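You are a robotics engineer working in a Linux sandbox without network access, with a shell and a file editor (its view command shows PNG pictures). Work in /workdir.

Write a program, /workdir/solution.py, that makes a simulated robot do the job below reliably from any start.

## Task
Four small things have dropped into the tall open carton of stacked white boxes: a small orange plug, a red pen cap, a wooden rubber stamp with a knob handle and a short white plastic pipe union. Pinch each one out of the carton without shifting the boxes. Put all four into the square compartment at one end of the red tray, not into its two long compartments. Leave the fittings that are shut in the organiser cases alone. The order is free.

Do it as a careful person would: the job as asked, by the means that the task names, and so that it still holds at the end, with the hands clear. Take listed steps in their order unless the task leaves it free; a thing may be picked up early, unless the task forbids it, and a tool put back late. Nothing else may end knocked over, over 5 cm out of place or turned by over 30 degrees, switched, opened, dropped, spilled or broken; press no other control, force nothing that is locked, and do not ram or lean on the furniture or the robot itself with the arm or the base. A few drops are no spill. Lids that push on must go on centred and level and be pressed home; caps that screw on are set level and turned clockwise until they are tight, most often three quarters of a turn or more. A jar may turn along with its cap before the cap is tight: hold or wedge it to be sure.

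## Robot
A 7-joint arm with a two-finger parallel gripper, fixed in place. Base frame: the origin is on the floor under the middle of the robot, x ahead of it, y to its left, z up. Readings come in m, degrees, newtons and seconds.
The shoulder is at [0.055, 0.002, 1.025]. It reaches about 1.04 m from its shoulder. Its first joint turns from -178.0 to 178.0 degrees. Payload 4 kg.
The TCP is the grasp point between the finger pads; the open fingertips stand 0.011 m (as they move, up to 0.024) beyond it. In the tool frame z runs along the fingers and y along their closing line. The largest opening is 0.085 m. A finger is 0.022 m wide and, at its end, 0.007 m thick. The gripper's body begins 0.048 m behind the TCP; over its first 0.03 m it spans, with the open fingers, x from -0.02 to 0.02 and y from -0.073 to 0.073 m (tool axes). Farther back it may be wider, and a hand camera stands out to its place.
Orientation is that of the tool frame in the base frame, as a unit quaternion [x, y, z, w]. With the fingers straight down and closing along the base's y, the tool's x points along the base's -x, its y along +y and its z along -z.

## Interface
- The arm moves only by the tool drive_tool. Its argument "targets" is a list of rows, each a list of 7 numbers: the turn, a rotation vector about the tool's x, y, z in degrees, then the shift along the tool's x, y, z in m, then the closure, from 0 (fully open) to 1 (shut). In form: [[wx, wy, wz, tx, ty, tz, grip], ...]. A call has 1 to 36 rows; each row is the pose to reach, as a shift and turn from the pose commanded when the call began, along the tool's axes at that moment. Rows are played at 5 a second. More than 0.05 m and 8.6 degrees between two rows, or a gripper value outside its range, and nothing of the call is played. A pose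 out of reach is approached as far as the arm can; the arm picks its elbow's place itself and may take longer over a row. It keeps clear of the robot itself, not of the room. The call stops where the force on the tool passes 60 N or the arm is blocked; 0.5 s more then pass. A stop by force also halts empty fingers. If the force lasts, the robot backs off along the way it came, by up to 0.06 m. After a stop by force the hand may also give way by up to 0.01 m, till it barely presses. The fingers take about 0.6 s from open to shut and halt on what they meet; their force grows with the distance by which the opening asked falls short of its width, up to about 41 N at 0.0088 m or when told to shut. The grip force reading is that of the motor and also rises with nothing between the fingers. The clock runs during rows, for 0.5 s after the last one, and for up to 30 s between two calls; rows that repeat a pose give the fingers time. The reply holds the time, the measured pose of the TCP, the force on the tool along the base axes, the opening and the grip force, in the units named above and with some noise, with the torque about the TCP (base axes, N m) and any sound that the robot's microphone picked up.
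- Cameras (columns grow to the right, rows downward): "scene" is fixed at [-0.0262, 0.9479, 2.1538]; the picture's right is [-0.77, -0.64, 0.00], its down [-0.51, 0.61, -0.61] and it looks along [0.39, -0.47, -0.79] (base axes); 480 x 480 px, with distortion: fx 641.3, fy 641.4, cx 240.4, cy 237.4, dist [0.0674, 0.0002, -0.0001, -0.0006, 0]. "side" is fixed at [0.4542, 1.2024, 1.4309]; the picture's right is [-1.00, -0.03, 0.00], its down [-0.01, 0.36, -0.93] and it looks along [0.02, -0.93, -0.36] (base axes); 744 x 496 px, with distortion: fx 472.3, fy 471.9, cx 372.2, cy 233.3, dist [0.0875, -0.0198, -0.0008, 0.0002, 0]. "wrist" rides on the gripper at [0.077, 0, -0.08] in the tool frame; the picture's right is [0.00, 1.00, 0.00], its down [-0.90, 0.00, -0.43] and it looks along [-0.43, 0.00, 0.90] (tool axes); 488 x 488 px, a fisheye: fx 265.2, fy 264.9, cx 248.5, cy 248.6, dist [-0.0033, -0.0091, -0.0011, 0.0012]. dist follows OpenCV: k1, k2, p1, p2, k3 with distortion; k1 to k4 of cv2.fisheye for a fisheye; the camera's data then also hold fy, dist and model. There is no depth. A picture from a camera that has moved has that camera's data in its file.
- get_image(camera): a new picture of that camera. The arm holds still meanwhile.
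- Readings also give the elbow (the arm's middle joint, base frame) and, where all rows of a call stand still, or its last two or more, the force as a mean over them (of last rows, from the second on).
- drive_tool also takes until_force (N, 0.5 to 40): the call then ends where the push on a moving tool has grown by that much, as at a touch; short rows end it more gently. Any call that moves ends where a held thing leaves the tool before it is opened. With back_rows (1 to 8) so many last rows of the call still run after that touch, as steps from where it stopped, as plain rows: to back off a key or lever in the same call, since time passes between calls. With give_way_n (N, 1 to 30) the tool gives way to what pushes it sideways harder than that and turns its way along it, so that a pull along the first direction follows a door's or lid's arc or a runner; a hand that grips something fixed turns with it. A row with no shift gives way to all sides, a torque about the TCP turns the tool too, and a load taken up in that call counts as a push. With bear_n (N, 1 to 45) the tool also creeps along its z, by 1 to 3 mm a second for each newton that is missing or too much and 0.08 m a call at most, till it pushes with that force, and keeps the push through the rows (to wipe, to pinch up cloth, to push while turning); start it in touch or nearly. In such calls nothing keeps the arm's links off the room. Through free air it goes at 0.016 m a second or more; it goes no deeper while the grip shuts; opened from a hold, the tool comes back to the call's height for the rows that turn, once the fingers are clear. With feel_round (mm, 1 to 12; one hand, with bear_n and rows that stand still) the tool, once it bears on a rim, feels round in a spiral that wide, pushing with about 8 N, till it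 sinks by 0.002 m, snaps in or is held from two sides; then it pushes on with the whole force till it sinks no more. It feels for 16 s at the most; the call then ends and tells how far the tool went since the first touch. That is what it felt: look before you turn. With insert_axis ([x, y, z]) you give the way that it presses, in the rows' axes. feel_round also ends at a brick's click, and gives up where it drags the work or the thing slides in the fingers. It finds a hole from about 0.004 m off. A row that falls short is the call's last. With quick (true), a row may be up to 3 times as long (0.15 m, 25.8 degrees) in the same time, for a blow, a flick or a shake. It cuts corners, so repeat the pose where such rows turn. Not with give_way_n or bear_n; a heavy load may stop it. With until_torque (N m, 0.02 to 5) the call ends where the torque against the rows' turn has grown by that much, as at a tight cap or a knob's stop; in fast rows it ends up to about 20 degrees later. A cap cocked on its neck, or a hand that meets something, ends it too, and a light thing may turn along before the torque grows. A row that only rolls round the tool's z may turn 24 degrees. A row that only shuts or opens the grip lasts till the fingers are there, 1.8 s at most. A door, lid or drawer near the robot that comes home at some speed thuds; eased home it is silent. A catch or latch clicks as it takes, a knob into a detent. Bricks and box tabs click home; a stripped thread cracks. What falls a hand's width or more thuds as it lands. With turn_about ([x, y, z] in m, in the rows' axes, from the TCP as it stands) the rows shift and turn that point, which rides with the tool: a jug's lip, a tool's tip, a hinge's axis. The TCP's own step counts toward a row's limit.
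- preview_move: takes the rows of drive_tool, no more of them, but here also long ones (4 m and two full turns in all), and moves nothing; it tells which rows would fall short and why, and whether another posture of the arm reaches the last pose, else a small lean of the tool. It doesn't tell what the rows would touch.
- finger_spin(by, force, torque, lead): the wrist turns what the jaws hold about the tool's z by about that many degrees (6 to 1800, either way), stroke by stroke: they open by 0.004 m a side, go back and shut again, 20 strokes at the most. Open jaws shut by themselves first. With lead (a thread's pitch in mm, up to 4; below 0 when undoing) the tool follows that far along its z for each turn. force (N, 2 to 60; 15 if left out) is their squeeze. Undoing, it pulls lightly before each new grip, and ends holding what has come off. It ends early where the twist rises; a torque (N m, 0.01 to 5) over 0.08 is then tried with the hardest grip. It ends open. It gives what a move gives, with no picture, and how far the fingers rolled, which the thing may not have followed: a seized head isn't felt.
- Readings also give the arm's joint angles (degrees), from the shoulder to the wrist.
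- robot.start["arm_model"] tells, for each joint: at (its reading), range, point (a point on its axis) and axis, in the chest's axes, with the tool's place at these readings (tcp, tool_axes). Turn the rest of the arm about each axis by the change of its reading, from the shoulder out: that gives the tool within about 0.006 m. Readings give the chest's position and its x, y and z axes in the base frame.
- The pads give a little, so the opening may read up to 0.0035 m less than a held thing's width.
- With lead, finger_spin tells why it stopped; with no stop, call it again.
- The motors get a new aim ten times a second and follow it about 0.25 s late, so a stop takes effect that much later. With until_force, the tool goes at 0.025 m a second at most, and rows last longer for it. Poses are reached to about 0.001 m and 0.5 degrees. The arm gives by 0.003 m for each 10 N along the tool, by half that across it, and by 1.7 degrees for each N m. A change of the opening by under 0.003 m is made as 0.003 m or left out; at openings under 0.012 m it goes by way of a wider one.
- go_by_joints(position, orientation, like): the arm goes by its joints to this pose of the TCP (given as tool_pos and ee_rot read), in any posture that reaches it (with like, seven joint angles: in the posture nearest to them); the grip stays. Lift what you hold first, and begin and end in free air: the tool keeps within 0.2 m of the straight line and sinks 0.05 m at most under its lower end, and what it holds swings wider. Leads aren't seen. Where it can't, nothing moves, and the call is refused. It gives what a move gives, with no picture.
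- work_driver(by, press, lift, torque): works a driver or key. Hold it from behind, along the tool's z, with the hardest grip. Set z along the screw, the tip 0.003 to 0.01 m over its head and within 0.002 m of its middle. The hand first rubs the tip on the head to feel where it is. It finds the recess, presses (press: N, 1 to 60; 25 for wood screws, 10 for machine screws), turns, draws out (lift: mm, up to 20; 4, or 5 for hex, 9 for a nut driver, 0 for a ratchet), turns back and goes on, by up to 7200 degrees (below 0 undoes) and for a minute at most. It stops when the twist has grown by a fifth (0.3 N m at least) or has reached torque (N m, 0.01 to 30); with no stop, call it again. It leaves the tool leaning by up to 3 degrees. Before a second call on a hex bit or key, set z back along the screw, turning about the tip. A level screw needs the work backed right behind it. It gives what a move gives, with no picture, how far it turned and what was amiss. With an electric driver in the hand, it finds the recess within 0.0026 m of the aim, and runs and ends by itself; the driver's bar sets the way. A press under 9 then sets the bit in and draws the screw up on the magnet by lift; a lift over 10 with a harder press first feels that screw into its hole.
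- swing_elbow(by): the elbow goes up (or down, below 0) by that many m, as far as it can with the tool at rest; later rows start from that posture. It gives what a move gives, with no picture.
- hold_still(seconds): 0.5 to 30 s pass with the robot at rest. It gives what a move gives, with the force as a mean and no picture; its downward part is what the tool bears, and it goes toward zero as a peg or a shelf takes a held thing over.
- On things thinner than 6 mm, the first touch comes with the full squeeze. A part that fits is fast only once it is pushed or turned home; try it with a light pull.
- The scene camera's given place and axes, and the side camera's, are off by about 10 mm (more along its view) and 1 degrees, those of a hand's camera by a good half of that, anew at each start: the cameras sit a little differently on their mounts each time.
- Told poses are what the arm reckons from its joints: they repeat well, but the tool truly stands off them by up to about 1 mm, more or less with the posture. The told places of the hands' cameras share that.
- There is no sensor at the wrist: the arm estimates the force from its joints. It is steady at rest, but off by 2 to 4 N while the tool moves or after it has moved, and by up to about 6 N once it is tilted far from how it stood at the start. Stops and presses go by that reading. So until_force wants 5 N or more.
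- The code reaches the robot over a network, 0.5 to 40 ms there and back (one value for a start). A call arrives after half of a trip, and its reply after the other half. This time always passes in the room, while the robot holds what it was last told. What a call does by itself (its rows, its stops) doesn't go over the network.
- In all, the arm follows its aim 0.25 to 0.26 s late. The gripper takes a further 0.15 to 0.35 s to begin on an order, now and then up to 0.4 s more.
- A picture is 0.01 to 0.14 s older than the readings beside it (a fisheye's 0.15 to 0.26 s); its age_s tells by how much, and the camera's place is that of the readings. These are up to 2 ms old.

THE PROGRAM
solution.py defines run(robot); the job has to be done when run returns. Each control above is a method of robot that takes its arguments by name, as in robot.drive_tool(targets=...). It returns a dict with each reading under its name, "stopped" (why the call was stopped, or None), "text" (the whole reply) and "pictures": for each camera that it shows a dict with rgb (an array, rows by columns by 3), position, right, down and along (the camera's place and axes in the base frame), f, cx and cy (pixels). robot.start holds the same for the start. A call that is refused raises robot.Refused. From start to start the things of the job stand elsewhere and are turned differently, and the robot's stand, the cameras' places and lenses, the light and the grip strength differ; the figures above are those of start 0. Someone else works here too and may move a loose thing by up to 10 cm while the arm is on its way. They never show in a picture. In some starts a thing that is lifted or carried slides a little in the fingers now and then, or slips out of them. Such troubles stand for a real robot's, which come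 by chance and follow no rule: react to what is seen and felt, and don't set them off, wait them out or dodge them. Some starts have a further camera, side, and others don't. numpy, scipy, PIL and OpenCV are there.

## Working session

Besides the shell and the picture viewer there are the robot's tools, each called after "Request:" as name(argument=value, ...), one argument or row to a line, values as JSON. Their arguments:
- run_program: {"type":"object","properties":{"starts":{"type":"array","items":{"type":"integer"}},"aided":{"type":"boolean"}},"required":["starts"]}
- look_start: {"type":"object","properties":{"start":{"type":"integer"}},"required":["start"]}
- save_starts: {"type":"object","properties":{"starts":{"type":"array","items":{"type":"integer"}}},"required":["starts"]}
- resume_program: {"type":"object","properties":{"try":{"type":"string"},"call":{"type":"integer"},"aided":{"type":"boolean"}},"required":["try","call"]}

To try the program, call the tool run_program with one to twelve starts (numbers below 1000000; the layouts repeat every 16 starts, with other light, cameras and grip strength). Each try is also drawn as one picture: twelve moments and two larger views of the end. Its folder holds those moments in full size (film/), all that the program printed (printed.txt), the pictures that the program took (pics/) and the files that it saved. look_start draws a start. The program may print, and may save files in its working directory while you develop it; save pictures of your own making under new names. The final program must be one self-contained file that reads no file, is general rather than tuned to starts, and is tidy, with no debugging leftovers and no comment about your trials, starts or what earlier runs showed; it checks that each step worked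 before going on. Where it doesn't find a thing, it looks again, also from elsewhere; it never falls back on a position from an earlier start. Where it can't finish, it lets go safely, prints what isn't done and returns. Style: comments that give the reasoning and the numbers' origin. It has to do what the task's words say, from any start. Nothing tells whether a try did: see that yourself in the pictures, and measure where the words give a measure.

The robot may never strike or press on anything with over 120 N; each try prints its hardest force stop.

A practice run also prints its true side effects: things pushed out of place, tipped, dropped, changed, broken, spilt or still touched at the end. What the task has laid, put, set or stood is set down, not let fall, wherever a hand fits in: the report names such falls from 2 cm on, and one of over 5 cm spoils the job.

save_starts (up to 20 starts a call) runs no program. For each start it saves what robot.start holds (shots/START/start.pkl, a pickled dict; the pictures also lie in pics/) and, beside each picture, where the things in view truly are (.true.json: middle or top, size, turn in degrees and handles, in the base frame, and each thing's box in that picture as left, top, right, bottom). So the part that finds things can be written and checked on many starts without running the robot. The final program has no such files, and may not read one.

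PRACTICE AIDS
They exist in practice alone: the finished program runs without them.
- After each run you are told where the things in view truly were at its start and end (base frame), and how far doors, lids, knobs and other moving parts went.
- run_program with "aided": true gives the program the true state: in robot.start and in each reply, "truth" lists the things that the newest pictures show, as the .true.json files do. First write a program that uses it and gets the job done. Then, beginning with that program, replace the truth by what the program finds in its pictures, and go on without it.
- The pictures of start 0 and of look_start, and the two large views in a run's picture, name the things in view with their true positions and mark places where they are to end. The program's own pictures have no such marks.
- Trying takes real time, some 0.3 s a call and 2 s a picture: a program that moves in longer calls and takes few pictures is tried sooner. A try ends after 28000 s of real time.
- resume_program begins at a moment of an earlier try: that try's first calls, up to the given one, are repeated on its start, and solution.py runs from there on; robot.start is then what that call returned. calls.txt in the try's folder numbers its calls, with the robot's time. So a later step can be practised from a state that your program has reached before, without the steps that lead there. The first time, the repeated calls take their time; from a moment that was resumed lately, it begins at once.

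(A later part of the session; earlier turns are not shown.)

```bash
cd /workdir && cat dev/lib.py dev/lying.py dev/tail.py dev/build.sh dev/plantest.py dev/truthworld.py dev/sheet.py dev/maps.py; ls runs; ls runs/006_start0 | head -30
```

```text
import sys,pickle,json,time,glob,os
os.environ['OMP_NUM_THREADS']=os.environ['OPENBLAS_NUM_THREADS']='1'
for _f in sorted(glob.glob('/workdir/src/[1-9]*.py'))+['/workdir/dev/truthworld.py']: exec(compile(open(_f).read(),_f,'exec'))
np.set_printoptions(precision=4,suppress=True,linewidth=200)
ID=Frame(np.zeros(3),np.eye(3))
def load(run,tags=None,cal=True):
    D=pickle.load(open(f'/workdir/runs/{run}/log.pkl','rb'));V=[]
    for r in D['log']:
        if 'wrist' in r['pictures'] and (tags is None or r['tag'].split()[0] in tags):
            s=r['state'];v=View(r['pictures']['wrist'],Frame(np.array(s['tool_pos']),Rotation.from_quat(s['ee_rot']).as_matrix()),s['gripper_width'],ID)
            v.tag=r['tag'];v.truth={t['name']:t for t in r.get('truth',[])};v.state=s;V.append(v)
    if cal:
        f=f'/workdir/dev/cache/{run}.npy'
        if not os.path.exists(f):
            m,_=calibrate([v for v in V if v.tag.split()[0] in('sweep','carton','tray','hover','over','left','end','lifted','survey')]);np.save(f,np.c_[m.p,m.R])
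        a=np.load(f);D['mount']=Frame(a[:,0],a[:,1:])
        for v in V:v.remount(D['mount'])
    return D,V
def draw(v,items,centre=None,half=60,zoom=3,edges=False,gain=1):
    im=np.clip(v.rgb[...,::-1]*float(gain),0,255).astype(np.uint8);c=np.array([244,244]) if centre is None else v.project(centre)
    o=np.clip(c-half,0,488-2*half).astype(int);im=cv2.resize(im[o[1]:o[1]+2*half,o[0]:o[0]+2*half],None,fx=zoom,fy=zoom,interpolation=cv2.INTER_CUBIC)
    P=lambda u:((u-o+.5)*zoom-.5).round().astype(int)
    if edges:
        for u in P(v.edges[0]):
            if 0<=u[0]<im.shape[1] and 0<=u[1]<im.shape[0]: im[u[1],u[0]]=(255,255,0)
    for pts,col in items:
        for u in P(v.project(pts)):cv2.circle(im,(int(u[0]),int(u[1])),1,col,-1)
    return im
def sheet(ims,n,f='w.png'):
    ims=list(ims);ims+=[ims[0]*0]*(-len(ims)%n);cv2.imwrite('/workdir/dev/'+f,np.vstack([np.hstack(ims[i:i+n]) for i in range(0,len(ims),n)]))
def world_of(S):
    w=World();F=lambda f:None if f is None else Frame(*f);w.tray,w.carton,w.flaps,w.fill=F(S['tray']),F(S['carton']),S['flaps'],S['fill']
    w.boxes,w.clutter=[[Solid(F(f),h,r) for f,h,r in S[k]] for k in('boxes','clutter')];w.things={k:F(S['things'][k.name]) for k in KINDS if k.name in S['things']};return w
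def load2(run):
    D=pickle.load(open(f'/workdir/runs/{run}/log.pkl','rb'));V={};m=Frame(*D['world']['mount'])
    for i,r in enumerate(D['log']):
        if 'wrist' in r['pictures']:
            s=r['state'];v=View(r['pictures']['wrist'],Frame(np.array(s['tool_pos']),Rotation.from_quat(s['ee_rot']).as_matrix()),s['gripper_width'],m)
            v.tag=r['tag'];v.truth={t['name']:t for t in r.get('truth',[])};v.state=s;v.world=r['world'];v.call=r['call'];V[i]=v
    return D,V
def layout(run):
    s=int(run.split('start')[1].split('_')[0])%16
    return true_world(json.load(open(f'/workdir/shots/{s}/pics/000_scene.true.json'))['things'])
def plan_map(w,tw,scale=700):
    im=np.zeros((int(.95*scale),int(.65*scale),3),np.uint8);c=tw.carton;P=lambda q:np.c_[(.4+q[:,0])*scale,(.3-q[:,1])*scale].astype(np.int32)
    for b in tw.boxes:
        for p in P(c.into(b.frame.out(rim_outline(b.half[:2],.005).points))):im[p[1],p[0]]=255
    for b in sorted(w.obstacles(),key=lambda b:b.frame.p[2]+b.half[2]):
        q=c.into(b.frame.out(grid([-1,1],[-1,1],[-1,1])*b.half));cv2.polylines(im,[cv2.convexHull(P(q))],True,[int(x) for x in cv2.applyColorMap(np.uint8([[np.clip((q[:,2].max()+.27)/.36*255,0,255)]]),cv2.COLORMAP_TURBO)[0,0]],1)
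    return im
from lib import *
import collections
rng=np.random.default_rng(int(sys.argv[1]));res=collections.defaultdict(list);ims=[];t0=time.time()
for s in map(int,sys.argv[3:]):
    class R:start=pickle.load(open(f'../shots/{s}/start.pkl','rb'))
    arm=Arm(R);w0=layout(f'start{s}');im=plan_map(w0,w0)
    for n,k in enumerate(KINDS):
      for place in('carton','tray','bench'):
        for rep in range(int(sys.argv[2])):
            w=layout(f'start{s}');pl=Planner(arm,w)
            for j,o in enumerate(KINDS[:n]):w.things[o]=w.tray@level_frame([*[(.1,.02),(.155,.045),(.135,-.045)][j],TRAY_FLOOR])
            del w.things[k];sp=w.spots((w.carton.p+w.tray.p)/2,.4);c=w.carton.into(sp);t=w.tray.into(sp)
            sp=sp[dict(carton=(sp[:,2]>1.1)&(sp[:,2]<1.16)&(c[:,1]<.03),tray=(np.abs(t[:,:2])<TRAY_HALF).all(1)&(t[:,0]<.06)&(sp[:,2]>.884),bench=(sp[:,2]<.883)&(c[:,0]<.14)&(c[:,0]>-.24)&(c[:,1]<-.22)&(c[:,1]>-.58))[place]]
            for _ in range(9999):
                ri=rng.integers(len(k.rests)) if k is PLUG else 1+(k is STAMP and rng.random()<.15)
                f=level_frame(sp[rng.integers(len(sp))],rng.uniform(0,7))@k.rests[ri]
                if distance_to(w.obstacles(),f.out(k.points),.01).min()>0:break
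            w.things[k]=f
            try:g,_=pl.pick(k,[]);r=f'{float(g.room)*1000:.0f}'
            except Trouble as e:r='G' if 'grasp' in str(e) else 'R'
            res[k.name,place].append(r)
            for q in w.carton.into(f.out(k.points)):im[int((.3-q[1])*700),int((.4+q[0])*700)]={'G':(0,0,255),'R':(255,0,255)}.get(r,(0,255,0))
    ims.append(im[250:])
for k in res:print(k,*res[k])
print(time.time()-t0);sheet(ims,4)


import pickle, time, sys, traceback
_run = run
class Rec:
    def __init__(s,robot):
        s.r=robot;s.start=robot.start;s.Refused=robot.Refused;s.log=[];s.state=robot.start;s.f=open('log.txt','w');s.n=0;s.job=None;s.t0=time.time()
    def say(s,*a): print(*a,file=s.f,flush=True)
    def __getattr__(s,n):
        def call(**k):
            r=getattr(s.r,n)(**k);s.n+=1;tag=[f.name for f in traceback.extract_stack()[:-1] if hasattr(Job,f.name) and f.name not in('work','look','travel','transfer')]
            if n=='get_image':
                s.log.append(dict(r,tag=' '.join(tag),call=s.n,world=snap(s.job),state={a:b for a,b in s.state.items() if a not in('pictures','truth')}));s.say(s.n,'picture',len(s.log)-1,*tag)
            else:
                s.state=r;s.say(s.n,*tag,n,len(k.get('targets',[])),k.get('until_force',''),'t',r['time_s'],r['tool_pos'],'F',r['wrist_force'],'w',r['gripper_width'],r['grip_force'],'q',np.round(r['joint angles']).astype(int).tolist(),r['stopped'] or '',*[l for l in r['text'].split('\n') if ':' not in l[:16] or 'sound' in l][1:2])
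            return r
        return call
def snap(j):
    w=j.world;F=lambda f:None if f is None else (f.p,f.R)
    return dict(mount=F(j.mount),tray=F(w.tray),carton=F(w.carton),flaps=list(w.flaps),fill=w.fill,boxes=[(F(b.frame),b.half,b.round) for b in w.boxes],clutter=[(F(b.frame),b.half,b.round) for b in w.clutter],things={k.name:F(f) for k,f in w.things.items()},load=j.load and (j.load.kind.name,F(j.load.held),j.load.width))
def run(robot):
    np.set_printoptions(precision=4,suppress=True,linewidth=200)
    rec=Rec(robot);G=globals();init=Job.__init__
    def _init(s,r): init(s,r);rec.job=s
    Job.__init__=_init
    def trace(owner,name,show):
        f=owner[name] if isinstance(owner,dict) else getattr(owner,name)
        def g(*a,**k):
            t=time.time();r=f(*a,**k);rec.say('     ',name,show(a,r),'%.1fs'%(time.time()-t));return r
        owner.__setitem__(name,g) if isinstance(owner,dict) else setattr(owner,name,g)
    trace(G,'settle',lambda a,r:f'{a[0].name} {len(a[2])}v {a[0].middle(r[0])} up {r[0].R[2,2]:.2f} moved {np.linalg.norm(a[0].middle(r[0])-a[0].middle(a[1]))*1000:.1f} fit {r[1]:.2f}')
    trace(G,'find_thing',lambda a,r:f'{a[0].name} {r[1]:.2f}')
    trace(G,'best_fit',lambda a,r:f'{r[0] and r[0].p} {r[1]:.2f}')
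    trace(G,'calibrate',lambda a,r:f'{r[0].p} {len(r[1])}')
    trace(G,'find_clutter',lambda a,r:len(r));trace(G,'find_boxes',lambda a,r:len(r));trace(G,'find_flaps',lambda a,r:np.degrees(r));trace(G,'find_fill',lambda a,r:r)
    L=lambda p,m:'lean %d twist %d room %.1f'%(round(np.linalg.norm(p.arm.lean_and_twist(m.tool)[0])/DEG),round(wrap(p.arm.lean_and_twist(m.tool)[1]-p.arm.azimuth(m.tool.p))/DEG),float(m.room)*1000)
    trace(Planner,'pick',lambda a,r:a[1].name+' '+L(a[0],r[0]))
    sd=Planner.set_down
    def _sd(s,*a):
        r=sd(s,*a)
        if sys._getframe(1).f_code.co_name!='pick':rec.say('      set_down',L(s,r),r.tool.p)
        return r
    Planner.set_down=_sd
    G['print']=lambda *a,**k:(__import__('builtins').print(*a,**k),None if k else rec.say('##',*a))
    try: _run(rec)
    finally:
        pickle.dump(dict(log=rec.log,start=robot.start,world=snap(rec.job)),open('log.pkl','wb'));rec.say('real',time.time()-rec.t0,'cpu',time.process_time())
#!/bin/sh
cd /workdir; cat src/[1-9]*.py > solution.py; [ "$1" = final ] || cat dev/tail.py >> solution.py
python -m py_compile solution.py && wc -l solution.py
import sys,pickle,json,time,glob,os
os.environ['OMP_NUM_THREADS']=os.environ['OPENBLAS_NUM_THREADS']='1'
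for f in ['../src/1_base.py','../src/2_arm.py','../src/3_world.py','../src/4_plan.py','truthworld.py']: exec(compile(open(f).read(),f,'exec'))
np.set_printoptions(precision=3,suppress=True,linewidth=200)
class R:pass
order=[KINDS[int(c)] for c in sys.argv[1]]
for s in map(int,sys.argv[2:]):
    r=R();r.start=pickle.load(open(f'../shots/{s}/start.pkl','rb'));arm=Arm(r)
    w=true_world([t for f in glob.glob(f'../shots/{s}/pics/*.true.json') for t in json.load(open(f))['things']]);pl=Planner(arm,w)
    out=f'{s:2d}';t=time.time()
    for n,k in enumerate(order):
        try:
            g,res=pl.pick(k,order[n+1:]);load=pl.load_of(k,g);p=pl.set_down(load,res)
            w.things[k]=p.tool@load.held;L=lambda m:'%d/%d/%.1f'%(round(np.linalg.norm(arm.lean_and_twist(m.tool)[0])/DEG),round(wrap(arm.lean_and_twist(m.tool)[1]-arm.azimuth(m.tool.p))/DEG),float(m.room)*1000)
            out+=f' | {k.name[-4:]} {L(g):>11} {L(p):>12} {w.in_square(k):d}'
        except Trouble as e:out+=f' | {e}'
    print(out,'%.0fs'%(time.time()-t),flush=True)
TRUE={'pipe plug':PLUG,'marker cap':CAP,'rubber stamp':STAMP,'pipe union':UNION}
REFBOX=[(.073,.141,.07,.13,-5,1.186),(.066,.004,.04,.11,6,1.23),(.054,.146,.06,.12,82,1.218),(-.006,.014,.05,.2,9,1.198),(.054,-.012,.05,.16,4,1.198),(-.022,.015,.052,.115,13,1.238),(-.078,.152,.06,.09,-12,1.25)]
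def true_frame(t):
    k=TRUE[t['name']]
    R=yawed(np.radians(t['yaw']))@turn([0,np.radians(t['tilt']),0])
    return Frame(np.array(t['centre'])-R[:,2]*k.height/2,R)
def true_world(truth):
    T={t['name']:t for t in truth};w=World()
    a=np.radians(T['pipe plug']['yaw']);Rc=yawed(a);C=np.array(T['pipe plug']['centre'])-Rc@[-.08,-.132,0];C[2]=1.19
    w.carton=level_frame(C,a-5*DEG);w.fill=1.153;w.flaps=list(np.radians([8,8,14,26.5]))
    for x,y,sx,sy,yw,top in REFBOX:
        w.boxes.append(block([-sx/2,-sy/2,1.15],[sx/2,sy/2,top]).within(level_frame([*(C+Rc@[x,y,0])[:2],0],a+yw*DEG)))
    t=T['parts tray'];w.tray=level_frame([*t['centre'][:2],.9695],np.radians(t['yaw']))
    for n,k in TRUE.items():w.things[k]=true_frame(T[n])
    return w
import sys,pickle,cv2,numpy as np
D=pickle.load(open(f'../runs/{sys.argv[1]}/log.pkl','rb'));tags=sys.argv[2].split(',');out=[]
for i,r in enumerate(D['log']):
    if 'wrist' in r['pictures'] and any(t in r['tag'] for t in tags):
        im=r['pictures']['wrist']['rgb'][110:430,90:410,::-1].copy();cv2.putText(im,f"{i} {r['tag']}",(3,14),0,.45,(0,255,0),1);out.append(im)
n=5;out+=[out[0]*0]*(-len(out)%n)
cv2.imwrite('w.png',np.vstack([np.hstack(out[i:i+n]) for i in range(0,len(out),n)]))
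from lib import *
ims=[]
for run in sys.argv[1:]:
    D=pickle.load(open(f'/workdir/runs/{run}/log.pkl','rb'));S=[r['world'] for r in D['log'] if 'close_in' in r['tag']];im=plan_map(world_of(S[0] if S else D['world']),layout(run));cv2.putText(im,run,(3,15),0,.5,(0,255,0));ims.append(im)
sheet(ims,4)
002_start0
003_start0
003_start10
003_start3
003_start5
003_start6
003_start9
004_start0
004_start3
005_start1
005_start2
005_start4
005_start5
005_start6
005_start7
005_start8
005_start9
006_start0
006_start10
006_start11
006_start5
calls.txt
film
film.png
log.pkl
log.txt
pics
printed.txt
solution.py
```

```bash
cd /workdir && dev/build.sh
```

```text
1892 solution.py
```

Request:
run_program(
  starts=[17,18,19,20,22,23,24,25],
)

```text
start 17: the program ran to its end; ended at 289 s after 132 calls; force stops 0; side effects: none; picture: runs/007_start17/film.png
truly, at the start (base frame, m): pipe plug middle [0.672, 0.318, 1.163], turned -135.0 degrees; parts tray middle [0.453, 0.552, 0.926], turned -135.0 degrees; rubber stamp middle [0.548, 0.209, 1.192], turned -45.0 degrees; marker cap middle [0.577, 0.271, 1.174], turned -135.0 degrees; pipe union middle [0.75, 0.267, 1.193], turned 146.0 degrees; right tall carton flap middle [0.596, 0.075, 1.117], turned to 262.0 degrees (shut 0.0, open 190.0); hose kit box middle [0.591, 0.207, 1.108], turned -140.0 degrees; relay box middle [0.662, 0.138, 1.176], turned -131.0 degrees; diode box middle [0.664, 0.118, 1.212], turned -129.0 degrees; hose kit box middle [0.726, 0.046, 1.11], turned -140.0 degrees; breaker box middle [0.757, 0.017, 1.171], turned -140.0 degrees; level sender box middle [0.723, 0.164, 1.177], turned -126.0 degrees; tall carton middle [0.709, 0.168, 1.035], turned -135.0 degrees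; front tall carton flap middle [0.545, 0.359, 1.117], turned to 243.5 degrees (shut 0.0, open 190.0); lamp box middle [0.774, 0.028, 1.202], turned -53.0 degrees; solenoid box middle [0.735, 0.173, 1.218], turned -122.0 degrees
truly, at the end (base frame, m): pipe plug middle [0.388, 0.49, 0.896], turned -109.0 degrees; parts tray middle [0.453, 0.552, 0.926], turned -135.0 degrees; rubber stamp middle [0.345, 0.489, 0.925], turned 65.0 degrees; marker cap middle [0.365, 0.46, 0.907], turned -107.0 degrees; pipe union middle [0.401, 0.447, 0.926], turned 70.0 degrees; front tall carton flap middle [0.545, 0.359, 1.117], turned to 243.6 degrees (shut 0.0, open 190.0); hose kit box middle [0.591, 0.207, 1.108], turned -140.0 degrees; right taped organiser latch middle [0.688, 0.714, 0.969], turned to -0.0 degrees (shut 0.0, open 75.0)
truly, parts that move: right tall carton flap turns from 0 (shut) to 190 (open) degrees: 262 at the start, 262 to 262 on the way, 262 at the end; front tall carton flap turns from 0 (shut) to 190 (open) degrees: 243.5 at the start, 243.5 to 243.6 on the way, 243.6 at the end; left tall carton flap turns from 0 (shut) to 190 (open) degrees: 256 at the start, 256 to 256 on the way, 256 at the end; back tall carton flap turns from 0 (shut) to 190 (open) degrees: 262 at the start, 262 to 262 on the way, 262 at the end; right taped organiser latch turns from 0 (shut) to 75 (open) degrees: -0 at the start, -0 to -0 on the way, -0 at the end; right flat organiser latch turns from 0 (shut) to 75 (open) degrees: -0 at the start, -0 to -0 on the way, -0 at the end
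All four things are in the square compartment.

start 18: the program ran to its end; ended at 2085 s after 760 calls; force stops 1, the hardest at 63 N; side effects: tall carton tipped; stock box tipped; stock box tipped; stock box tipped; stock box tipped; stock box tipped; picture: runs/007_start18/film.png
truly, at the start (base frame, m): pipe plug middle [0.65, -0.15, 1.163], turned -180.0 degrees; parts tray middle [0.642, 0.165, 0.926], turned -4.0 degrees; rubber stamp middle [0.494, -0.116, 1.192], turned -173.0 degrees; marker cap middle [0.55, -0.116, 1.174], turned -180.0 degrees; pipe union middle [0.672, -0.314, 1.196], turned -50.0 degrees; front tall carton flap middle [0.59, -0.032, 1.117], turned to 243.5 degrees (shut 0.0, open 190.0); hose kit box middle [0.515, -0.172, 1.108], turned 175.0 degrees; hose kit box middle [0.644, -0.183, 1.108], turned 175.0 degrees; right tall carton flap middle [0.424, -0.269, 1.117], turned to 262.0 degrees (shut 0.0, open 190.0); relay box middle [0.516, -0.27, 1.176], turned -176.0 degrees; diode box middle [0.503, -0.286, 1.212], turned -174.0 degrees; level sender box middle [0.577, -0.296, 1.177], turned -171.0 degrees; tall carton middle [0.57, -0.282, 1.035], turned -180.0 degrees
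truly, at the end (base frame, m): pipe plug middle [-0.156, -0.468, 0.013], turned -13.0 degrees; parts tray middle [0.642, 0.165, 0.926], turned -4.0 degrees; rubber stamp middle [0.015, -0.115, 0.165], turned 51.0 degrees; marker cap middle [-0.4, 1.0, 0.009], turned 91.0 degrees; pipe union middle [-0.139, 0.312, 0.022], turned -151.0 degrees; right taped organiser latch middle [0.941, 0.118, 0.969], turned to -0.0 degrees (shut 0.0, open 75.0); right flat organiser latch middle [0.92, 0.139, 0.892], turned to -0.0 degrees (shut 0.0, open 75.0); hose barb middle [0.943, -0.008, 0.926], turned -161.0 degrees; drain plug middle [0.934, -0.06, 0.926], turned -163.0 degrees; fuses box middle [1.05, 0.23, 0.871], turned 180.0 degrees; hex nut middle [0.906, -0.057, 0.87], turned -178.0 degrees
truly, parts that move: front tall carton flap turns from 0 (shut) to 190 (open) degrees: 243.5 at the start, 243.5 to 266 on the way, 266 at the end; right tall carton flap turns from 0 (shut) to 190 (open) degrees: 262 at the start, 262 to 262.1 on the way, 262.1 at the end; right taped organiser latch turns from 0 (shut) to 75 (open) degrees: -0 at the start, -0 to -0 on the way, -0 at the end; right grey organiser latch turns from 0 (shut) to 75 (open) degrees: -0 at the start, -0 to -0 on the way, -0 at the end; left tall carton flap turns from 0 (shut) to 190 (open) degrees: 256 at the start, 256 to 266 on the way, 266 at the end; right scuffed organiser latch turns from 0 (shut) to 75 (open) degrees: -0 at the start, -0 to -0 on the way, -0 at the end; right flat organiser latch turns from 0 (shut) to 75 (open) degrees: -0 at the start, -0 to -0 on the way, -0 at the end; right slim organiser latch turns from 0 (shut) to 75 (open) degrees: -0 at the start, -0 to -0 on the way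, -0 at the end
solution.py:1364: RuntimeWarning: Mean of empty slice.
  return rows[np.abs(rows[:, 2] - first - 0.001) < 0.004, 2].mean()
  ret = ret.dtype.type(ret / rcount)
no clear grasp for the orange plug; looking again
the arm was stopped: stopped in row 7: the force on the tool passed its limit at 63 N (the readings are from after the stop); the commanded pose is now the measured one; looking again
the orange plug wasn't found; looking again
the orange plug wasn't found; looking again
the rubber stamp wasn't found; looking again
the rubber stamp wasn't found; looking again
the rubber stamp wasn't found; looking again
the pipe union wasn't found; looking again
no clear grasp for the pipe union; looking again
no clear grasp for the red pen cap; looking again
no clear grasp for the red pen cap; looking again
no clear grasp for the pipe union; looking again
the orange plug wasn't found; looking again
the orange plug wasn't found; looking again
the orange plug wasn't found; looking again
no clear grasp for the red pen cap; looking again
no clear grasp for the red pen cap; looking again
no clear grasp for the red pen cap; looking again
the rubber stamp wasn't found; looking again
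the rubber stamp wasn't found; looking again
the rubber stamp wasn't found; looking again
no clear grasp for the pipe union; looking again
no clear grasp for the pipe union; looking again
no clear grasp for the pipe union; looking again
Not in the square compartment: orange plug, red pen cap, rubber stamp, pipe union

start 19: the program ran to its end; ended at 301 s after 141 calls; force stops 0; side effects: none; picture: runs/007_start19/film.png
truly, at the start (base frame, m): pipe plug middle [0.672, 0.318, 1.163], turned -135.0 degrees; parts tray middle [0.453, 0.552, 0.926], turned -135.0 degrees; rubber stamp middle [0.548, 0.209, 1.192], turned -45.0 degrees; marker cap middle [0.577, 0.271, 1.174], turned -135.0 degrees; pipe union middle [0.798, 0.218, 1.196], turned -37.0 degrees; right tall carton flap middle [0.596, 0.075, 1.117], turned to 262.0 degrees (shut 0.0, open 190.0); diode box middle [0.664, 0.118, 1.212], turned -129.0 degrees; relay box middle [0.662, 0.138, 1.176], turned -131.0 degrees; hose kit box middle [0.726, 0.046, 1.11], turned -140.0 degrees; hose kit box middle [0.591, 0.207, 1.108], turned -140.0 degrees; breaker box middle [0.757, 0.017, 1.171], turned -140.0 degrees; lamp box middle [0.774, 0.028, 1.202], turned -53.0 degrees; level sender box middle [0.723, 0.164, 1.177], turned -126.0 degrees; tall carton middle [0.709, 0.168, 1.035], turned -135.0 degrees; solenoid box middle [0.735, 0.173, 1.218], turned -122.0 degrees; hose kit box middle [0.826, 0.129, 1.11], turned -140.0 degrees
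truly, at the end (base frame, m): pipe plug middle [0.389, 0.495, 0.896], turned -96.0 degrees; parts tray middle [0.453, 0.552, 0.926], turned -135.0 degrees; rubber stamp middle [0.342, 0.495, 0.925], turned 57.0 degrees; marker cap middle [0.356, 0.461, 0.907], turned -108.0 degrees; pipe union middle [0.397, 0.449, 0.926], turned -76.0 degrees; front tall carton flap middle [0.545, 0.359, 1.117], turned to 243.6 degrees (shut 0.0, open 190.0); hose kit box middle [0.592, 0.207, 1.108], turned -140.0 degrees; right taped organiser latch middle [0.688, 0.714, 0.969], turned to -0.0 degrees (shut 0.0, open 75.0)
truly, parts that move: right tall carton flap turns from 0 (shut) to 190 (open) degrees: 262 at the start, 262 to 262 on the way, 262 at the end; front tall carton flap turns from 0 (shut) to 190 (open) degrees: 243.5 at the start, 243.5 to 243.6 on the way, 243.6 at the end; left tall carton flap turns from 0 (shut) to 190 (open) degrees: 256 at the start, 256 to 256 on the way, 256 at the end; back tall carton flap turns from 0 (shut) to 190 (open) degrees: 262 at the start, 262 to 262 on the way, 262 at the end; right taped organiser latch turns from 0 (shut) to 75 (open) degrees: -0 at the start, -0 to -0 on the way, -0 at the end; right flat organiser latch turns from 0 (shut) to 75 (open) degrees: -0 at the start, -0 to -0 on the way, -0 at the end
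the orange plug slipped; looking again
All four things are in the square compartment.

start 20: the program did not end by itself; ended at 86 s after 54 calls; force stops 0; side effects: none; picture: runs/007_start20/film.png
truly, at the start (base frame, m): pipe plug middle [0.636, 0.424, 1.163], turned -135.0 degrees; parts tray middle [0.417, 0.658, 0.926], turned -135.0 degrees; rubber stamp middle [0.506, 0.334, 1.192], turned 59.0 degrees; marker cap middle [0.542, 0.377, 1.174], turned -135.0 degrees; pipe union middle [0.744, 0.357, 1.193], turned -125.0 degrees; right tall carton flap middle [0.561, 0.181, 1.117], turned to 262.0 degrees (shut 0.0, open 190.0); diode box middle [0.629, 0.224, 1.212], turned -129.0 degrees; relay box middle [0.626, 0.245, 1.176], turned -131.0 degrees; hose kit box middle [0.556, 0.313, 1.108], turned -140.0 degrees; hose kit box middle [0.691, 0.152, 1.11], turned -140.0 degrees; breaker box middle [0.721, 0.123, 1.171], turned -140.0 degrees; lamp box middle [0.739, 0.134, 1.202], turned -53.0 degrees; level sender box middle [0.688, 0.27, 1.177], turned -126.0 degrees; tall carton middle [0.673, 0.274, 1.035], turned -135.0 degrees; solenoid box middle [0.699, 0.279, 1.218], turned -122.0 degrees; front tall carton flap middle [0.51, 0.465, 1.117], turned to 243.5 degrees (shut 0.0, open 190.0)
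truly, at the end (base frame, m): pipe plug middle [0.636, 0.424, 1.163], turned -135.0 degrees; parts tray middle [0.417, 0.658, 0.926], turned -135.0 degrees; rubber stamp middle [0.506, 0.334, 1.192], turned 59.0 degrees; marker cap middle [0.542, 0.377, 1.174], turned -135.0 degrees; pipe union middle [0.744, 0.357, 1.193], turned -125.0 degrees; front tall carton flap middle [0.51, 0.465, 1.117], turned to 243.5 degrees (shut 0.0, open 190.0)
truly, parts that move: right tall carton flap turns from 0 (shut) to 190 (open) degrees: 262 at the start, 262 to 262 on the way, 262 at the end; front tall carton flap turns from 0 (shut) to 190 (open) degrees: 243.5 at the start, 243.5 to 243.5 on the way, 243.5 at the end; back tall carton flap turns from 0 (shut) to 190 (open) degrees: 262 at the start, 262 to 262 on the way, 262 at the end; left tall carton flap turns from 0 (shut) to 190 (open) degrees: 256 at the start, 256 to 256 on the way, 256 at the end

start 22: the program did not end by itself; ended at 90 s after 56 calls; force stops 0; side effects: none; picture: runs/007_start22/film.png
truly, at the start (base frame, m): pipe plug middle [0.636, 0.354, 1.163], turned -135.0 degrees; parts tray middle [0.424, 0.525, 0.926], turned -118.0 degrees; rubber stamp middle [0.491, 0.28, 1.192], turned 116.0 degrees; marker cap middle [0.542, 0.307, 1.174], turned -135.0 degrees; pipe union middle [0.736, 0.292, 1.193], turned 8.0 degrees; right tall carton flap middle [0.561, 0.11, 1.117], turned to 262.0 degrees (shut 0.0, open 190.0); hose kit box middle [0.556, 0.243, 1.108], turned -140.0 degrees; diode box middle [0.629, 0.154, 1.212], turned -129.0 degrees; relay box middle [0.626, 0.174, 1.176], turned -131.0 degrees; hose kit box middle [0.691, 0.081, 1.11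], turned -140.0 degrees; breaker box middle [0.721, 0.052, 1.171], turned -140.0 degrees; level sender box middle [0.688, 0.199, 1.177], turned -126.0 degrees; lamp box middle [0.739, 0.063, 1.202], turned -53.0 degrees; tall carton middle [0.673, 0.204, 1.035], turned -135.0 degrees; solenoid box middle [0.699, 0.209, 1.218], turned -122.0 degrees; front tall carton flap middle [0.51, 0.394, 1.117], turned to 243.5 degrees (shut 0.0, open 190.0)
truly, at the end (base frame, m): pipe plug middle [0.636, 0.354, 1.163], turned -135.0 degrees; parts tray middle [0.424, 0.525, 0.926], turned -118.0 degrees; rubber stamp middle [0.491, 0.28, 1.192], turned 116.0 degrees; marker cap middle [0.542, 0.307, 1.174], turned -135.0 degrees; pipe union middle [0.736, 0.292, 1.193], turned 8.0 degrees; front tall carton flap middle [0.51, 0.394, 1.117], turned to 243.5 degrees (shut 0.0, open 190.0); hose kit box middle [0.556, 0.243, 1.108], turned -140.0 degrees
truly, parts that move: right tall carton flap turns from 0 (shut) to 190 (open) degrees: 262 at the start, 262 to 262 on the way, 262 at the end; front tall carton flap turns from 0 (shut) to 190 (open) degrees: 243.5 at the start, 243.5 to 243.5 on the way, 243.5 at the end; back tall carton flap turns from 0 (shut) to 190 (open) degrees: 262 at the start, 262 to 262 on the way, 262 at the end; left tall carton flap turns from 0 (shut) to 190 (open) degrees: 256 at the start, 256 to 256 on the way, 256 at the end

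start 23: the program ran to its end; ended at 286 s after 131 calls; force stops 0; side effects: none; picture: runs/007_start23/film.png
truly, at the start (base frame, m): pipe plug middle [0.566, 0.354, 1.163], turned -45.0 degrees; parts tray middle [0.332, 0.134, 0.926], turned -45.0 degrees; rubber stamp middle [0.675, 0.23, 1.192], turned 45.0 degrees; marker cap middle [0.613, 0.259, 1.174], turned -45.0 degrees; pipe union middle [0.629, 0.46, 1.193], turned 122.0 degrees; front tall carton flap middle [0.525, 0.227, 1.117], turned to 243.5 degrees (shut 0.0, open 190.0); hose kit box middle [0.677, 0.273, 1.108], turned -50.0 degrees
truly, at the end (base frame, m): pipe plug middle [0.447, 0.03, 0.896], turned -108.0 degrees; parts tray middle [0.332, 0.134, 0.926], turned -45.0 degrees; rubber stamp middle [0.407, 0.018, 0.925], turned -76.0 degrees; marker cap middle [0.393, 0.067, 0.907], turned 69.0 degrees; pipe union middle [0.436, 0.076, 0.926], turned 124.0 degrees; front tall carton flap middle [0.525, 0.227, 1.117], turned to 243.6 degrees (shut 0.0, open 190.0); hose kit box middle [0.677, 0.273, 1.108], turned -50.0 degrees; hose kit box middle [0.593, 0.373, 1.108], turned -50.0 degrees; right tall carton flap middle [0.809, 0.278, 1.117], turned to 262.0 degrees (shut 0.0, open 190.0); relay box middle [0.745, 0.343, 1.176], turned -41.0 degrees; diode box middle [0.766, 0.346, 1.212], turned -39.0 degrees; level sender box middle [0.72, 0.405, 1.177], turned -36.0 degrees; tall carton middle [0.716, 0.39, 1.035], turned -45.0 degrees; solenoid box middle [0.71, 0.416, 1.218], turned -32.0 degrees
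truly, parts that move: front tall carton flap turns from 0 (shut) to 190 (open) degrees: 243.5 at the start, 243.5 to 243.6 on the way, 243.6 at the end; right taped organiser latch turns from 0 (shut) to 75 (open) degrees: -0 at the start, -0 to -0 on the way, -0 at the end; right grey organiser latch turns from 0 (shut) to 75 (open) degrees: -0 at the start, -0 to -0 on the way, -0 at the end; left tall carton flap turns from 0 (shut) to 190 (open) degrees: 256 at the start, 256 to 256 on the way, 256 at the end; right tall carton flap turns from 0 (shut) to 190 (open) degrees: 262 at the start, 262 to 262 on the way, 262 at the end; right scuffed organiser latch turns from 0 (shut) to 75 (open) degrees: -0 at the start, -0 to -0 on the way, -0 at the end; right flat organiser latch turns from 0 (shut) to 75 (open) degrees: -0 at the start, -0 to -0 on the way, -0 at the end
All four things are in the square compartment.

start 24: the program ran to its end; ended at 295 s after 137 calls; force stops 0; side effects: none; picture: runs/007_start24/film.png
truly, at the start (base frame, m): pipe plug middle [0.601, 0.318, 1.163], turned -135.0 degrees; parts tray middle [0.378, 0.503, 0.926], turned -149.0 degrees; rubber stamp middle [0.477, 0.209, 1.192], turned -45.0 degrees; marker cap middle [0.506, 0.271, 1.174], turned -135.0 degrees; pipe union middle [0.696, 0.267, 1.193], turned -20.0 degrees; right tall carton flap middle [0.526, 0.075, 1.117], turned to 262.0 degrees (shut 0.0, open 190.0); hose kit box middle [0.521, 0.207, 1.108], turned -140.0 degrees; relay box middle [0.591, 0.138, 1.176], turned -131.0 degrees; diode box middle [0.594, 0.118, 1.212], turned -129.0 degrees; hose kit box middle [0.655, 0.046, 1.11], turned -140.0 degrees; breaker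 box middle [0.686, 0.017, 1.171], turned -140.0 degrees; level sender box middle [0.652, 0.164, 1.177], turned -126.0 degrees; tall carton middle [0.638, 0.168, 1.035], turned -135.0 degrees; lamp box middle [0.703, 0.028, 1.202], turned -53.0 degrees; solenoid box middle [0.664, 0.173, 1.218], turned -122.0 degrees; front tall carton flap middle [0.475, 0.359, 1.117], turned to 243.5 degrees (shut 0.0, open 190.0)
truly, at the end (base frame, m): pipe plug middle [0.249, 0.425, 0.896], turned -137.0 degrees; parts tray middle [0.378, 0.503, 0.926], turned -149.0 degrees; rubber stamp middle [0.269, 0.476, 0.925], turned 30.0 degrees; marker cap middle [0.299, 0.453, 0.907], turned -129.0 degrees; pipe union middle [0.301, 0.415, 0.926], turned -92.0 degrees; front tall carton flap middle [0.475, 0.359, 1.117], turned to 243.6 degrees (shut 0.0, open 190.0); hose kit box middle [0.521, 0.207, 1.108], turned -140.0 degrees; right taped organiser latch middle [0.617, 0.714, 0.969], turned to -0.0 degrees (shut 0.0, open 75.0); hose kit box middle [0.62, 0.291, 1.108], turned -140.0 degrees; right flat organiser latch middle [0.587, 0.713, 0.892], turned to -0.0 degrees (shut 0.0, open 75.0)
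truly, parts that move: right tall carton flap turns from 0 (shut) to 190 (open) degrees: 262 at the start, 262 to 262 on the way, 262 at the end; front tall carton flap turns from 0 (shut) to 190 (open) degrees: 243.5 at the start, 243.5 to 243.6 on the way, 243.6 at the end; back tall carton flap turns from 0 (shut) to 190 (open) degrees: 262 at the start, 262 to 262 on the way, 262 at the end; left tall carton flap turns from 0 (shut) to 190 (open) degrees: 256 at the start, 256 to 256 on the way, 256 at the end; right flat organiser latch turns from 0 (shut) to 75 (open) degrees: -0 at the start, -0 to -0 on the way, -0 at the end; right taped organiser latch turns from 0 (shut) to 75 (open) degrees: -0 at the start, -0 to -0 on the way, -0 at the end
All four things are in the square compartment.

start 25: the program ran to its end; ended at 282 s after 131 calls; force stops 0; side effects: none; picture: runs/007_start25/film.png
truly, at the start (base frame, m): pipe plug middle [0.354, -0.566, 1.163], turned 135.0 degrees; parts tray middle [0.587, -0.346, 0.926], turned 135.0 degrees; rubber stamp middle [0.271, -0.419, 1.192], turned 166.0 degrees; marker cap middle [0.307, -0.471, 1.174], turned 135.0 degrees; pipe union middle [0.241, -0.702, 1.196], turned -38.0 degrees; front tall carton flap middle [0.394, -0.439, 1.117], turned to 243.5 degrees (shut 0.0, open 190.0)
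truly, at the end (base frame, m): pipe plug middle [0.499, -0.245, 0.896], turned -70.0 degrees; parts tray middle [0.587, -0.346, 0.926], turned 135.0 degrees; rubber stamp middle [0.47, -0.274, 0.925], turned 125.0 degrees; marker cap middle [0.518, -0.286, 0.907], turned 158.0 degrees; pipe union middle [0.54, -0.257, 0.926], turned 29.0 degrees; front tall carton flap middle [0.394, -0.439, 1.117], turned to 243.6 degrees (shut 0.0, open 190.0); right taped organiser latch middle [0.749, -0.582, 0.969], turned to -0.0 degrees (shut 0.0, open 75.0); right flat organiser latch middle [0.749, -0.552, 0.892], turned to -0.0 degrees (shut 0.0, open 75.0); hose kit box middle [0.243, -0.485, 1.108], turned 130.0 degrees; hose kit box middle [0.326, -0.585, 1.108], turned 130.0 degrees
truly, parts that move: front tall carton flap turns from 0 (shut) to 190 (open) degrees: 243.5 at the start, 243.5 to 243.6 on the way, 243.6 at the end; right tall carton flap turns from 0 (shut) to 190 (open) degrees: 262 at the start, 262 to 262 on the way, 262 at the end; left tall carton flap turns from 0 (shut) to 190 (open) degrees: 256 at the start, 256 to 256 on the way, 256 at the end; back tall carton flap turns from 0 (shut) to 190 (open) degrees: 262 at the start, 262 to 262 on the way, 262 at the end; right grey organiser latch turns from 0 (shut) to 75 (open) degrees: -0 at the start, -0 to -0 on the way, -0 at the end; right flat organiser latch turns from 0 (shut) to 75 (open) degrees: -0 at the start, -0 to -0 on the way, -0 at the end; right taped organiser latch turns from 0 (shut) to 75 (open) degrees: -0 at the start, -0 to -0 on the way, -0 at the end
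All four things are in the square compartment.
```

```bash
cd /workdir; for s in 20 22; do echo == $s; ls runs/007_start$s; cat runs/007_start$s/printed.txt | tail; tail -8 runs/007_start$s/log.txt | cut -c1-200; done; echo; head -90 runs/007_start18/log.txt | cut -c1-170 | grep -v ' picture '; free -m
```

```text
== 20
calls.txt
film
film.png
log.txt
pics
printed.txt
solution.py
49 picture 22 survey tour
50 survey tour go drive_tool 9  t 80.3 [0.2028, 0.3919, 1.3001] F [-0.2, -0.3, 1.4] w 0.0852 0.1 q [-7, 10, -108, 72, 37, 89, -58]  joints allow a turn about the tool's z of: [0.0, 0.0]
51 picture 23 survey tour
52 survey tour go drive_tool 14  t 83.7 [0.1535, 0.4381, 1.2992] F [0.5, -0.2, 2.0] w 0.0852 0.1 q [22, 25, -104, 62, 45, 98, 6] 
53 survey tour go swing_elbow 0  t 85.7 [0.1534, 0.438, 1.2992] F [-0.3, 0.0, 1.5] w 0.0852 0.0 q [20, 10, -74, 62, 16, 88, 24] 
54 picture 24 survey tour
      calibrate [-0.0029  0.0008  0.0106] 1071 7.7s
      best_fit [0.4155 0.657  0.9682] 0.62 4.1s
== 22
calls.txt
film
film.png
log.txt
pics
printed.txt
solution.py
51 survey tour go drive_tool 10  t 81.0 [0.2807, 0.5068, 1.3004] F [1.0, -0.7, 1.6] w 0.0853 0.0 q [83, 31, 40, 21, -17, 111, 7] 
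52 picture 22 survey tour
53 survey tour go drive_tool 12  t 86.5 [0.148, 0.418, 1.301] F [2.3, -0.5, 0.4] w 0.0853 0.1 q [53, 11, -45, 53, 20, 103, 25] 
54 picture 23 survey tour
55 survey tour go drive_tool 15  t 90.0 [0.1697, 0.3548, 1.3004] F [0.9, -0.3, -0.2] w 0.0853 0.0 q [2, 13, -108, 67, 38, 102, -24]  joints allow a turn about the tool's z of: [0.0, -210.0]
56 picture 24 survey tour
      calibrate [ 0.0024  0.0023 -0.0024] 1121 10.8s
      best_fit [0.426  0.5255 0.9683] 0.64 37.6s

1 survey find_bench drive_tool 4  t 1.3 [0.4748, 0.1359, 1.2397] F [-0.1, -0.5, 0.5] w 0.0852 0.1 q [0, 25, -40, 43, 17, 116, 151] 
2 survey find_bench drive_tool 14  t 5.7 [0.3842, 0.1058, 1.35] F [-0.4, 1.9, 0.6] w 0.0852 0.0 q [1, -14, -10, 71, -6, 88, 96] 
4 survey find_bench go_by_joints 0  t 11.1 [0.4056, 0.1016, 1.3798] F [-0.9, 1.7, 0.8] w 0.0852 0.0 q [15, -15, -1, 70, -1, 82, 1] 
5 survey find_bench drive_tool 4  t 12.4 [0.4055, 0.1016, 1.3798] F [-0.7, 1.6, 0.8] w 0.0852 0.0 q [15, -15, -1, 70, -1, 82, 1] 
7 survey find_bench drive_tool 8  t 14.6 [0.3416, 0.2076, 1.406] F [-0.6, 1.5, 0.1] w 0.0852 0.2 q [22, -21, -5, 76, -9, 73, 7] 
9 survey find_bench drive_tool 11  t 17.3 [0.2537, 0.292, 1.3795] F [-1.0, 0.7, 1.4] w 0.0852 0.0 q [38, -18, -8, 74, -10, 80, 38] 
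11 survey find_bench drive_tool 12  t 20.2 [0.4292, 0.1987, 1.3851] F [-1.0, 1.3, 0.1] w 0.0852 0.0 q [30, -7, 2, 64, 0, 81, 45] 
13 survey find_bench drive_tool 18  t 24.4 [0.4775, 0.0325, 1.3842] F [0.4, 1.8, 0.0] w 0.0852 0.0 q [11, -7, 5, 64, 1, 81, -46] 
15 survey find_bench drive_tool 12  t 27.3 [0.3801, -0.1398, 1.38] F [-0.3, 1.8, 0.1] w 0.0852 0.1 q [5, -19, 13, 74, 15, 82, -42] 
17 survey find_bench drive_tool 11  t 30.0 [0.4097, -0.0219, 1.4048] F [0.0, 1.2, -0.4] w 0.0852 0.0 q [21, -22, 8, 77, 16, 74, -13] 
      calibrate [ 0.0044  0.0077 -0.0003] 41 0.8s
      best_fit [0.6414 0.1635 0.9684] 0.58 1.9s
      best_fit [ 1.4371 -0.4063  1.1889] 0.42 0.1s
19 survey tour go drive_tool 14  t 39.4 [0.5414, 0.155, 1.2986] F [0.3, 0.9, -1.0] w 0.0852 0.0 q [24, 9, -9, 61, 24, 83, -46] 
21 survey tour go drive_tool 14  t 42.7 [0.5868, 0.2421, 1.2983] F [1.4, -0.5, 0.8] w 0.0852 0.1 q [20, 29, -20, 26, 16, 102, 31] 
23 survey tour go drive_tool 10  t 45.3 [0.7188, 0.1539, 1.2993] F [-0.2, 1.0, -0.1] w 0.0852 0.1 q [11, 37, -14, 15, 13, 93, -2] 
25 survey tour go drive_tool 11  t 48.0 [0.7617, -0.0227, 1.2988] F [-1.0, 1.1, 1.0] w 0.0852 0.1 q [-19, 41, -28, 16, -6, 88, 35] 
27 survey tour go drive_tool 14  t 51.3 [0.6301, -0.0212, 1.2988] F [-0.1, -1.4, -0.1] w 0.0852 0.2 q [-9, 26, -12, 31, 2, 99, -37] 
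      calibrate [ 0.0036  0.0071 -0.0015] 765 1.5s
      best_fit [0.6409 0.1639 0.9694] 0.59 0.9s
      best_fit [ 1.4382 -0.4127  1.1899] 0.43 0.1s
      find_flaps [ 0.  0.  6. 26.] 0.0s
      find_fill nan 0.0s
      find_boxes 0 0.0s
      find_clutter 23 0.0s
29 hunt tour go drive_tool 11  t 61.5 [0.6123, 0.0594, 1.1489] F [0.3, 1.2, 1.4] w 0.0852 0.0 q [-6, 11, -14, 84, 4, 52, -38] 
31 hunt tour go drive_tool 14  t 64.8 [0.7086, 0.1243, 1.1491] F [-0.2, -0.5, 0.9] w 0.0852 0.0 q [-7, 39, -31, 40, 7, 83, 32] 
33 hunt tour go drive_tool 18  t 68.9 [0.7417, 0.0, 1.1497] F [1.2, 4.7, 0.2] w 0.0848 0.1 q [-7, 50, -15, 14, 2, 101, -36] 
35 hunt tour go drive_tool 21  t 73.7 [0.6122, 0.2481, 1.1502] F [-0.3, -0.4, 1.5] w 0.0852 0.0 q [12, 26, -30, 64, 27, 72, 19] 
      settle orange plug 4v [0.8489 0.0896 0.8956] up 1.00 moved 13.9 fit 0.07 0.1s
      settle orange plug 4v [0.6791 0.1773 0.8896] up 1.00 moved 19.8 fit 0.08 0.1s
      settle orange plug 4v [0.82   0.099  0.8925] up 1.00 moved 15.1 fit 0.12 0.1s
      settle orange plug 4v [0.5984 0.1827 0.8907] up 1.00 moved 5.7 fit 0.04 0.1s
      settle orange plug 4v [0.8491 0.0847 0.8914] up -0.26 moved 5.6 fit 0.12 0.1s
      settle orange plug 4v [0.6997 0.1765 0.8939] up -0.26 moved 5.8 fit 0.13 0.1s
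      settle orange plug 4v [0.82   0.1002 0.9001] up -0.26 moved 16.6 fit 0.21 0.3s
      settle orange plug 4v [0.571  0.1762 0.9117] up -0.26 moved 14.1 fit 0.03 0.1s
      settle orange plug 4v [0.6907 0.1789 0.8819] up -1.00 moved 18.1 fit 0.08 0.1s
      settle orange plug 4v [0.5553 0.189  0.8833] up -1.00 moved 14.0 fit 0.13 0.1s
      settle orange plug 4v [0.6752 0.1794 0.8782] up -1.00 moved 21.2 fit 0.11 0.1s
      settle orange plug 4v [0.5596 0.1877 0.885 ] up -1.00 moved 20.2 fit 0.14 0.1s
      find_thing orange plug 0.21 2.7s
      settle red pen cap 4v [0.7984 0.0944 0.8941] up 1.00 moved 13.0 fit 0.13 0.1s
      settle red pen cap 4v [0.698 0.182 0.905] up 1.00 moved 17.8 fit 0.05 0.1s
      settle red pen cap 4v [0.7014 0.1732 0.9036] up 1.00 moved 12.5 fit 0.11 0.1s
      settle red pen cap 4v [0.6855 0.0986 0.8912] up 1.00 moved 19.1 fit 0.07 0.1s
      settle red pen cap 4v [0.6749 0.1762 0.8977] up 0.00 moved 4.0 fit 0.24 0.2s
      settle red pen cap 4v [0.6974 0.177  0.8848] up 0.00 moved 15.6 fit 0.00 0.1s
      settle red pen cap 4v [0.7007 0.1266 0.912 ] up 0.23 moved 30.2 fit 0.26 0.2s
      settle red pen cap 4v [0.8411 0.1476 0.8885] up 0.00 moved 6.0 fit 0.08 0.1s
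      settle red pen cap 4v [0.6857 0.0887 0.9075] up -1.00 moved 11.6 fit 0.06 0.1s
      settle red pen cap 4v [0.6996 0.1808 0.9065] up -1.00 moved 17.3 fit 0.22 0.3s
      settle red pen cap 4v [0.6997 0.1806 0.9059] up -1.00 moved 4.8 fit 0.22 0.2s
      settle red pen cap 4v [0.6963 0.1985 0.9121] up -1.00 moved 8.8 fit 0.02 0.1s
      find_thing red pen cap 0.26 3.7s
      settle rubber stamp 4v [0.9292 0.1118 0.9193] up 1.00 moved 4.9 fit 0.13 0.2s
      settle rubber stamp 4v [0.6818 0.2555 0.9176] up 1.00 moved 8.2 fit 0.03 0.1s
      settle rubber stamp 4v [0.8354 0.0744 0.9196] up 1.00 moved 6.5 fit 0.04 0.1s
      settle rubber stamp 4v [0.9066 0.1218 0.904 ] up 1.00 moved 17.1 fit 0.04 0.1s
      settle rubber stamp 4v [0.9191 0.1076 0.9016] up -0.01 moved 6.5 fit 0.11 0.1s
      settle rubber stamp 4v [0.9278 0.1159 0.8948] up -0.01 moved 3.5 fit 0.07 0.1s
      settle rubber stamp 4v [0.7627 0.0609 0.9069] up -0.01 moved 11.3 fit 0.13 0.2s
      settle rubber stamp 4v [0.8384 0.0524 0.8912] up -0.01 moved 6.8 fit 0.14 0.2s
      settle rubber stamp 4v [0.9193 0.1126 0.8982] up -0.32 moved 7.2 fit 0.09 0.1s
      settle rubber stamp 4v [0.6908 0.2492 0.907 ] up -0.32 moved 3.3 fit 0.01 0.1s
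      settle rubber stamp 4v [0.9236 0.1213 0.9006] up -0.32 moved 4.5 fit 0.07 0.1s
      settle rubber stamp 4v [0.9232 0.1041 0.9051] up -0.32 moved 1.4 fit 0.11 0.1s
      find_thing rubber stamp 0.14 5.8s
      settle pipe union 4v [0.8804 0.1509 0.9244] up 1.00 moved 5.0 fit 0.18 0.2s
      settle pipe union 4v [0.9113 0.1641 0.9104] up 1.00 moved 11.8 fit 0.19 0.4s
      settle pipe union 4v [0.8843 0.1925 0.9219] up 1.00 moved 0.5 fit 0.19 0.4s
      settle pipe union 4v [0.8596 0.1867 0.925 ] up 1.00 moved 3.6 fit 0.14 0.2s
      settle pipe union 4v [0.7493 0.2823 0.8845] up -0.10 moved 20.3 fit 0.27 0.3s
               total        used        free      shared  buff/cache   available
Mem:            3984         364        3336          13         505        3619
Swap:              0           0           0
```

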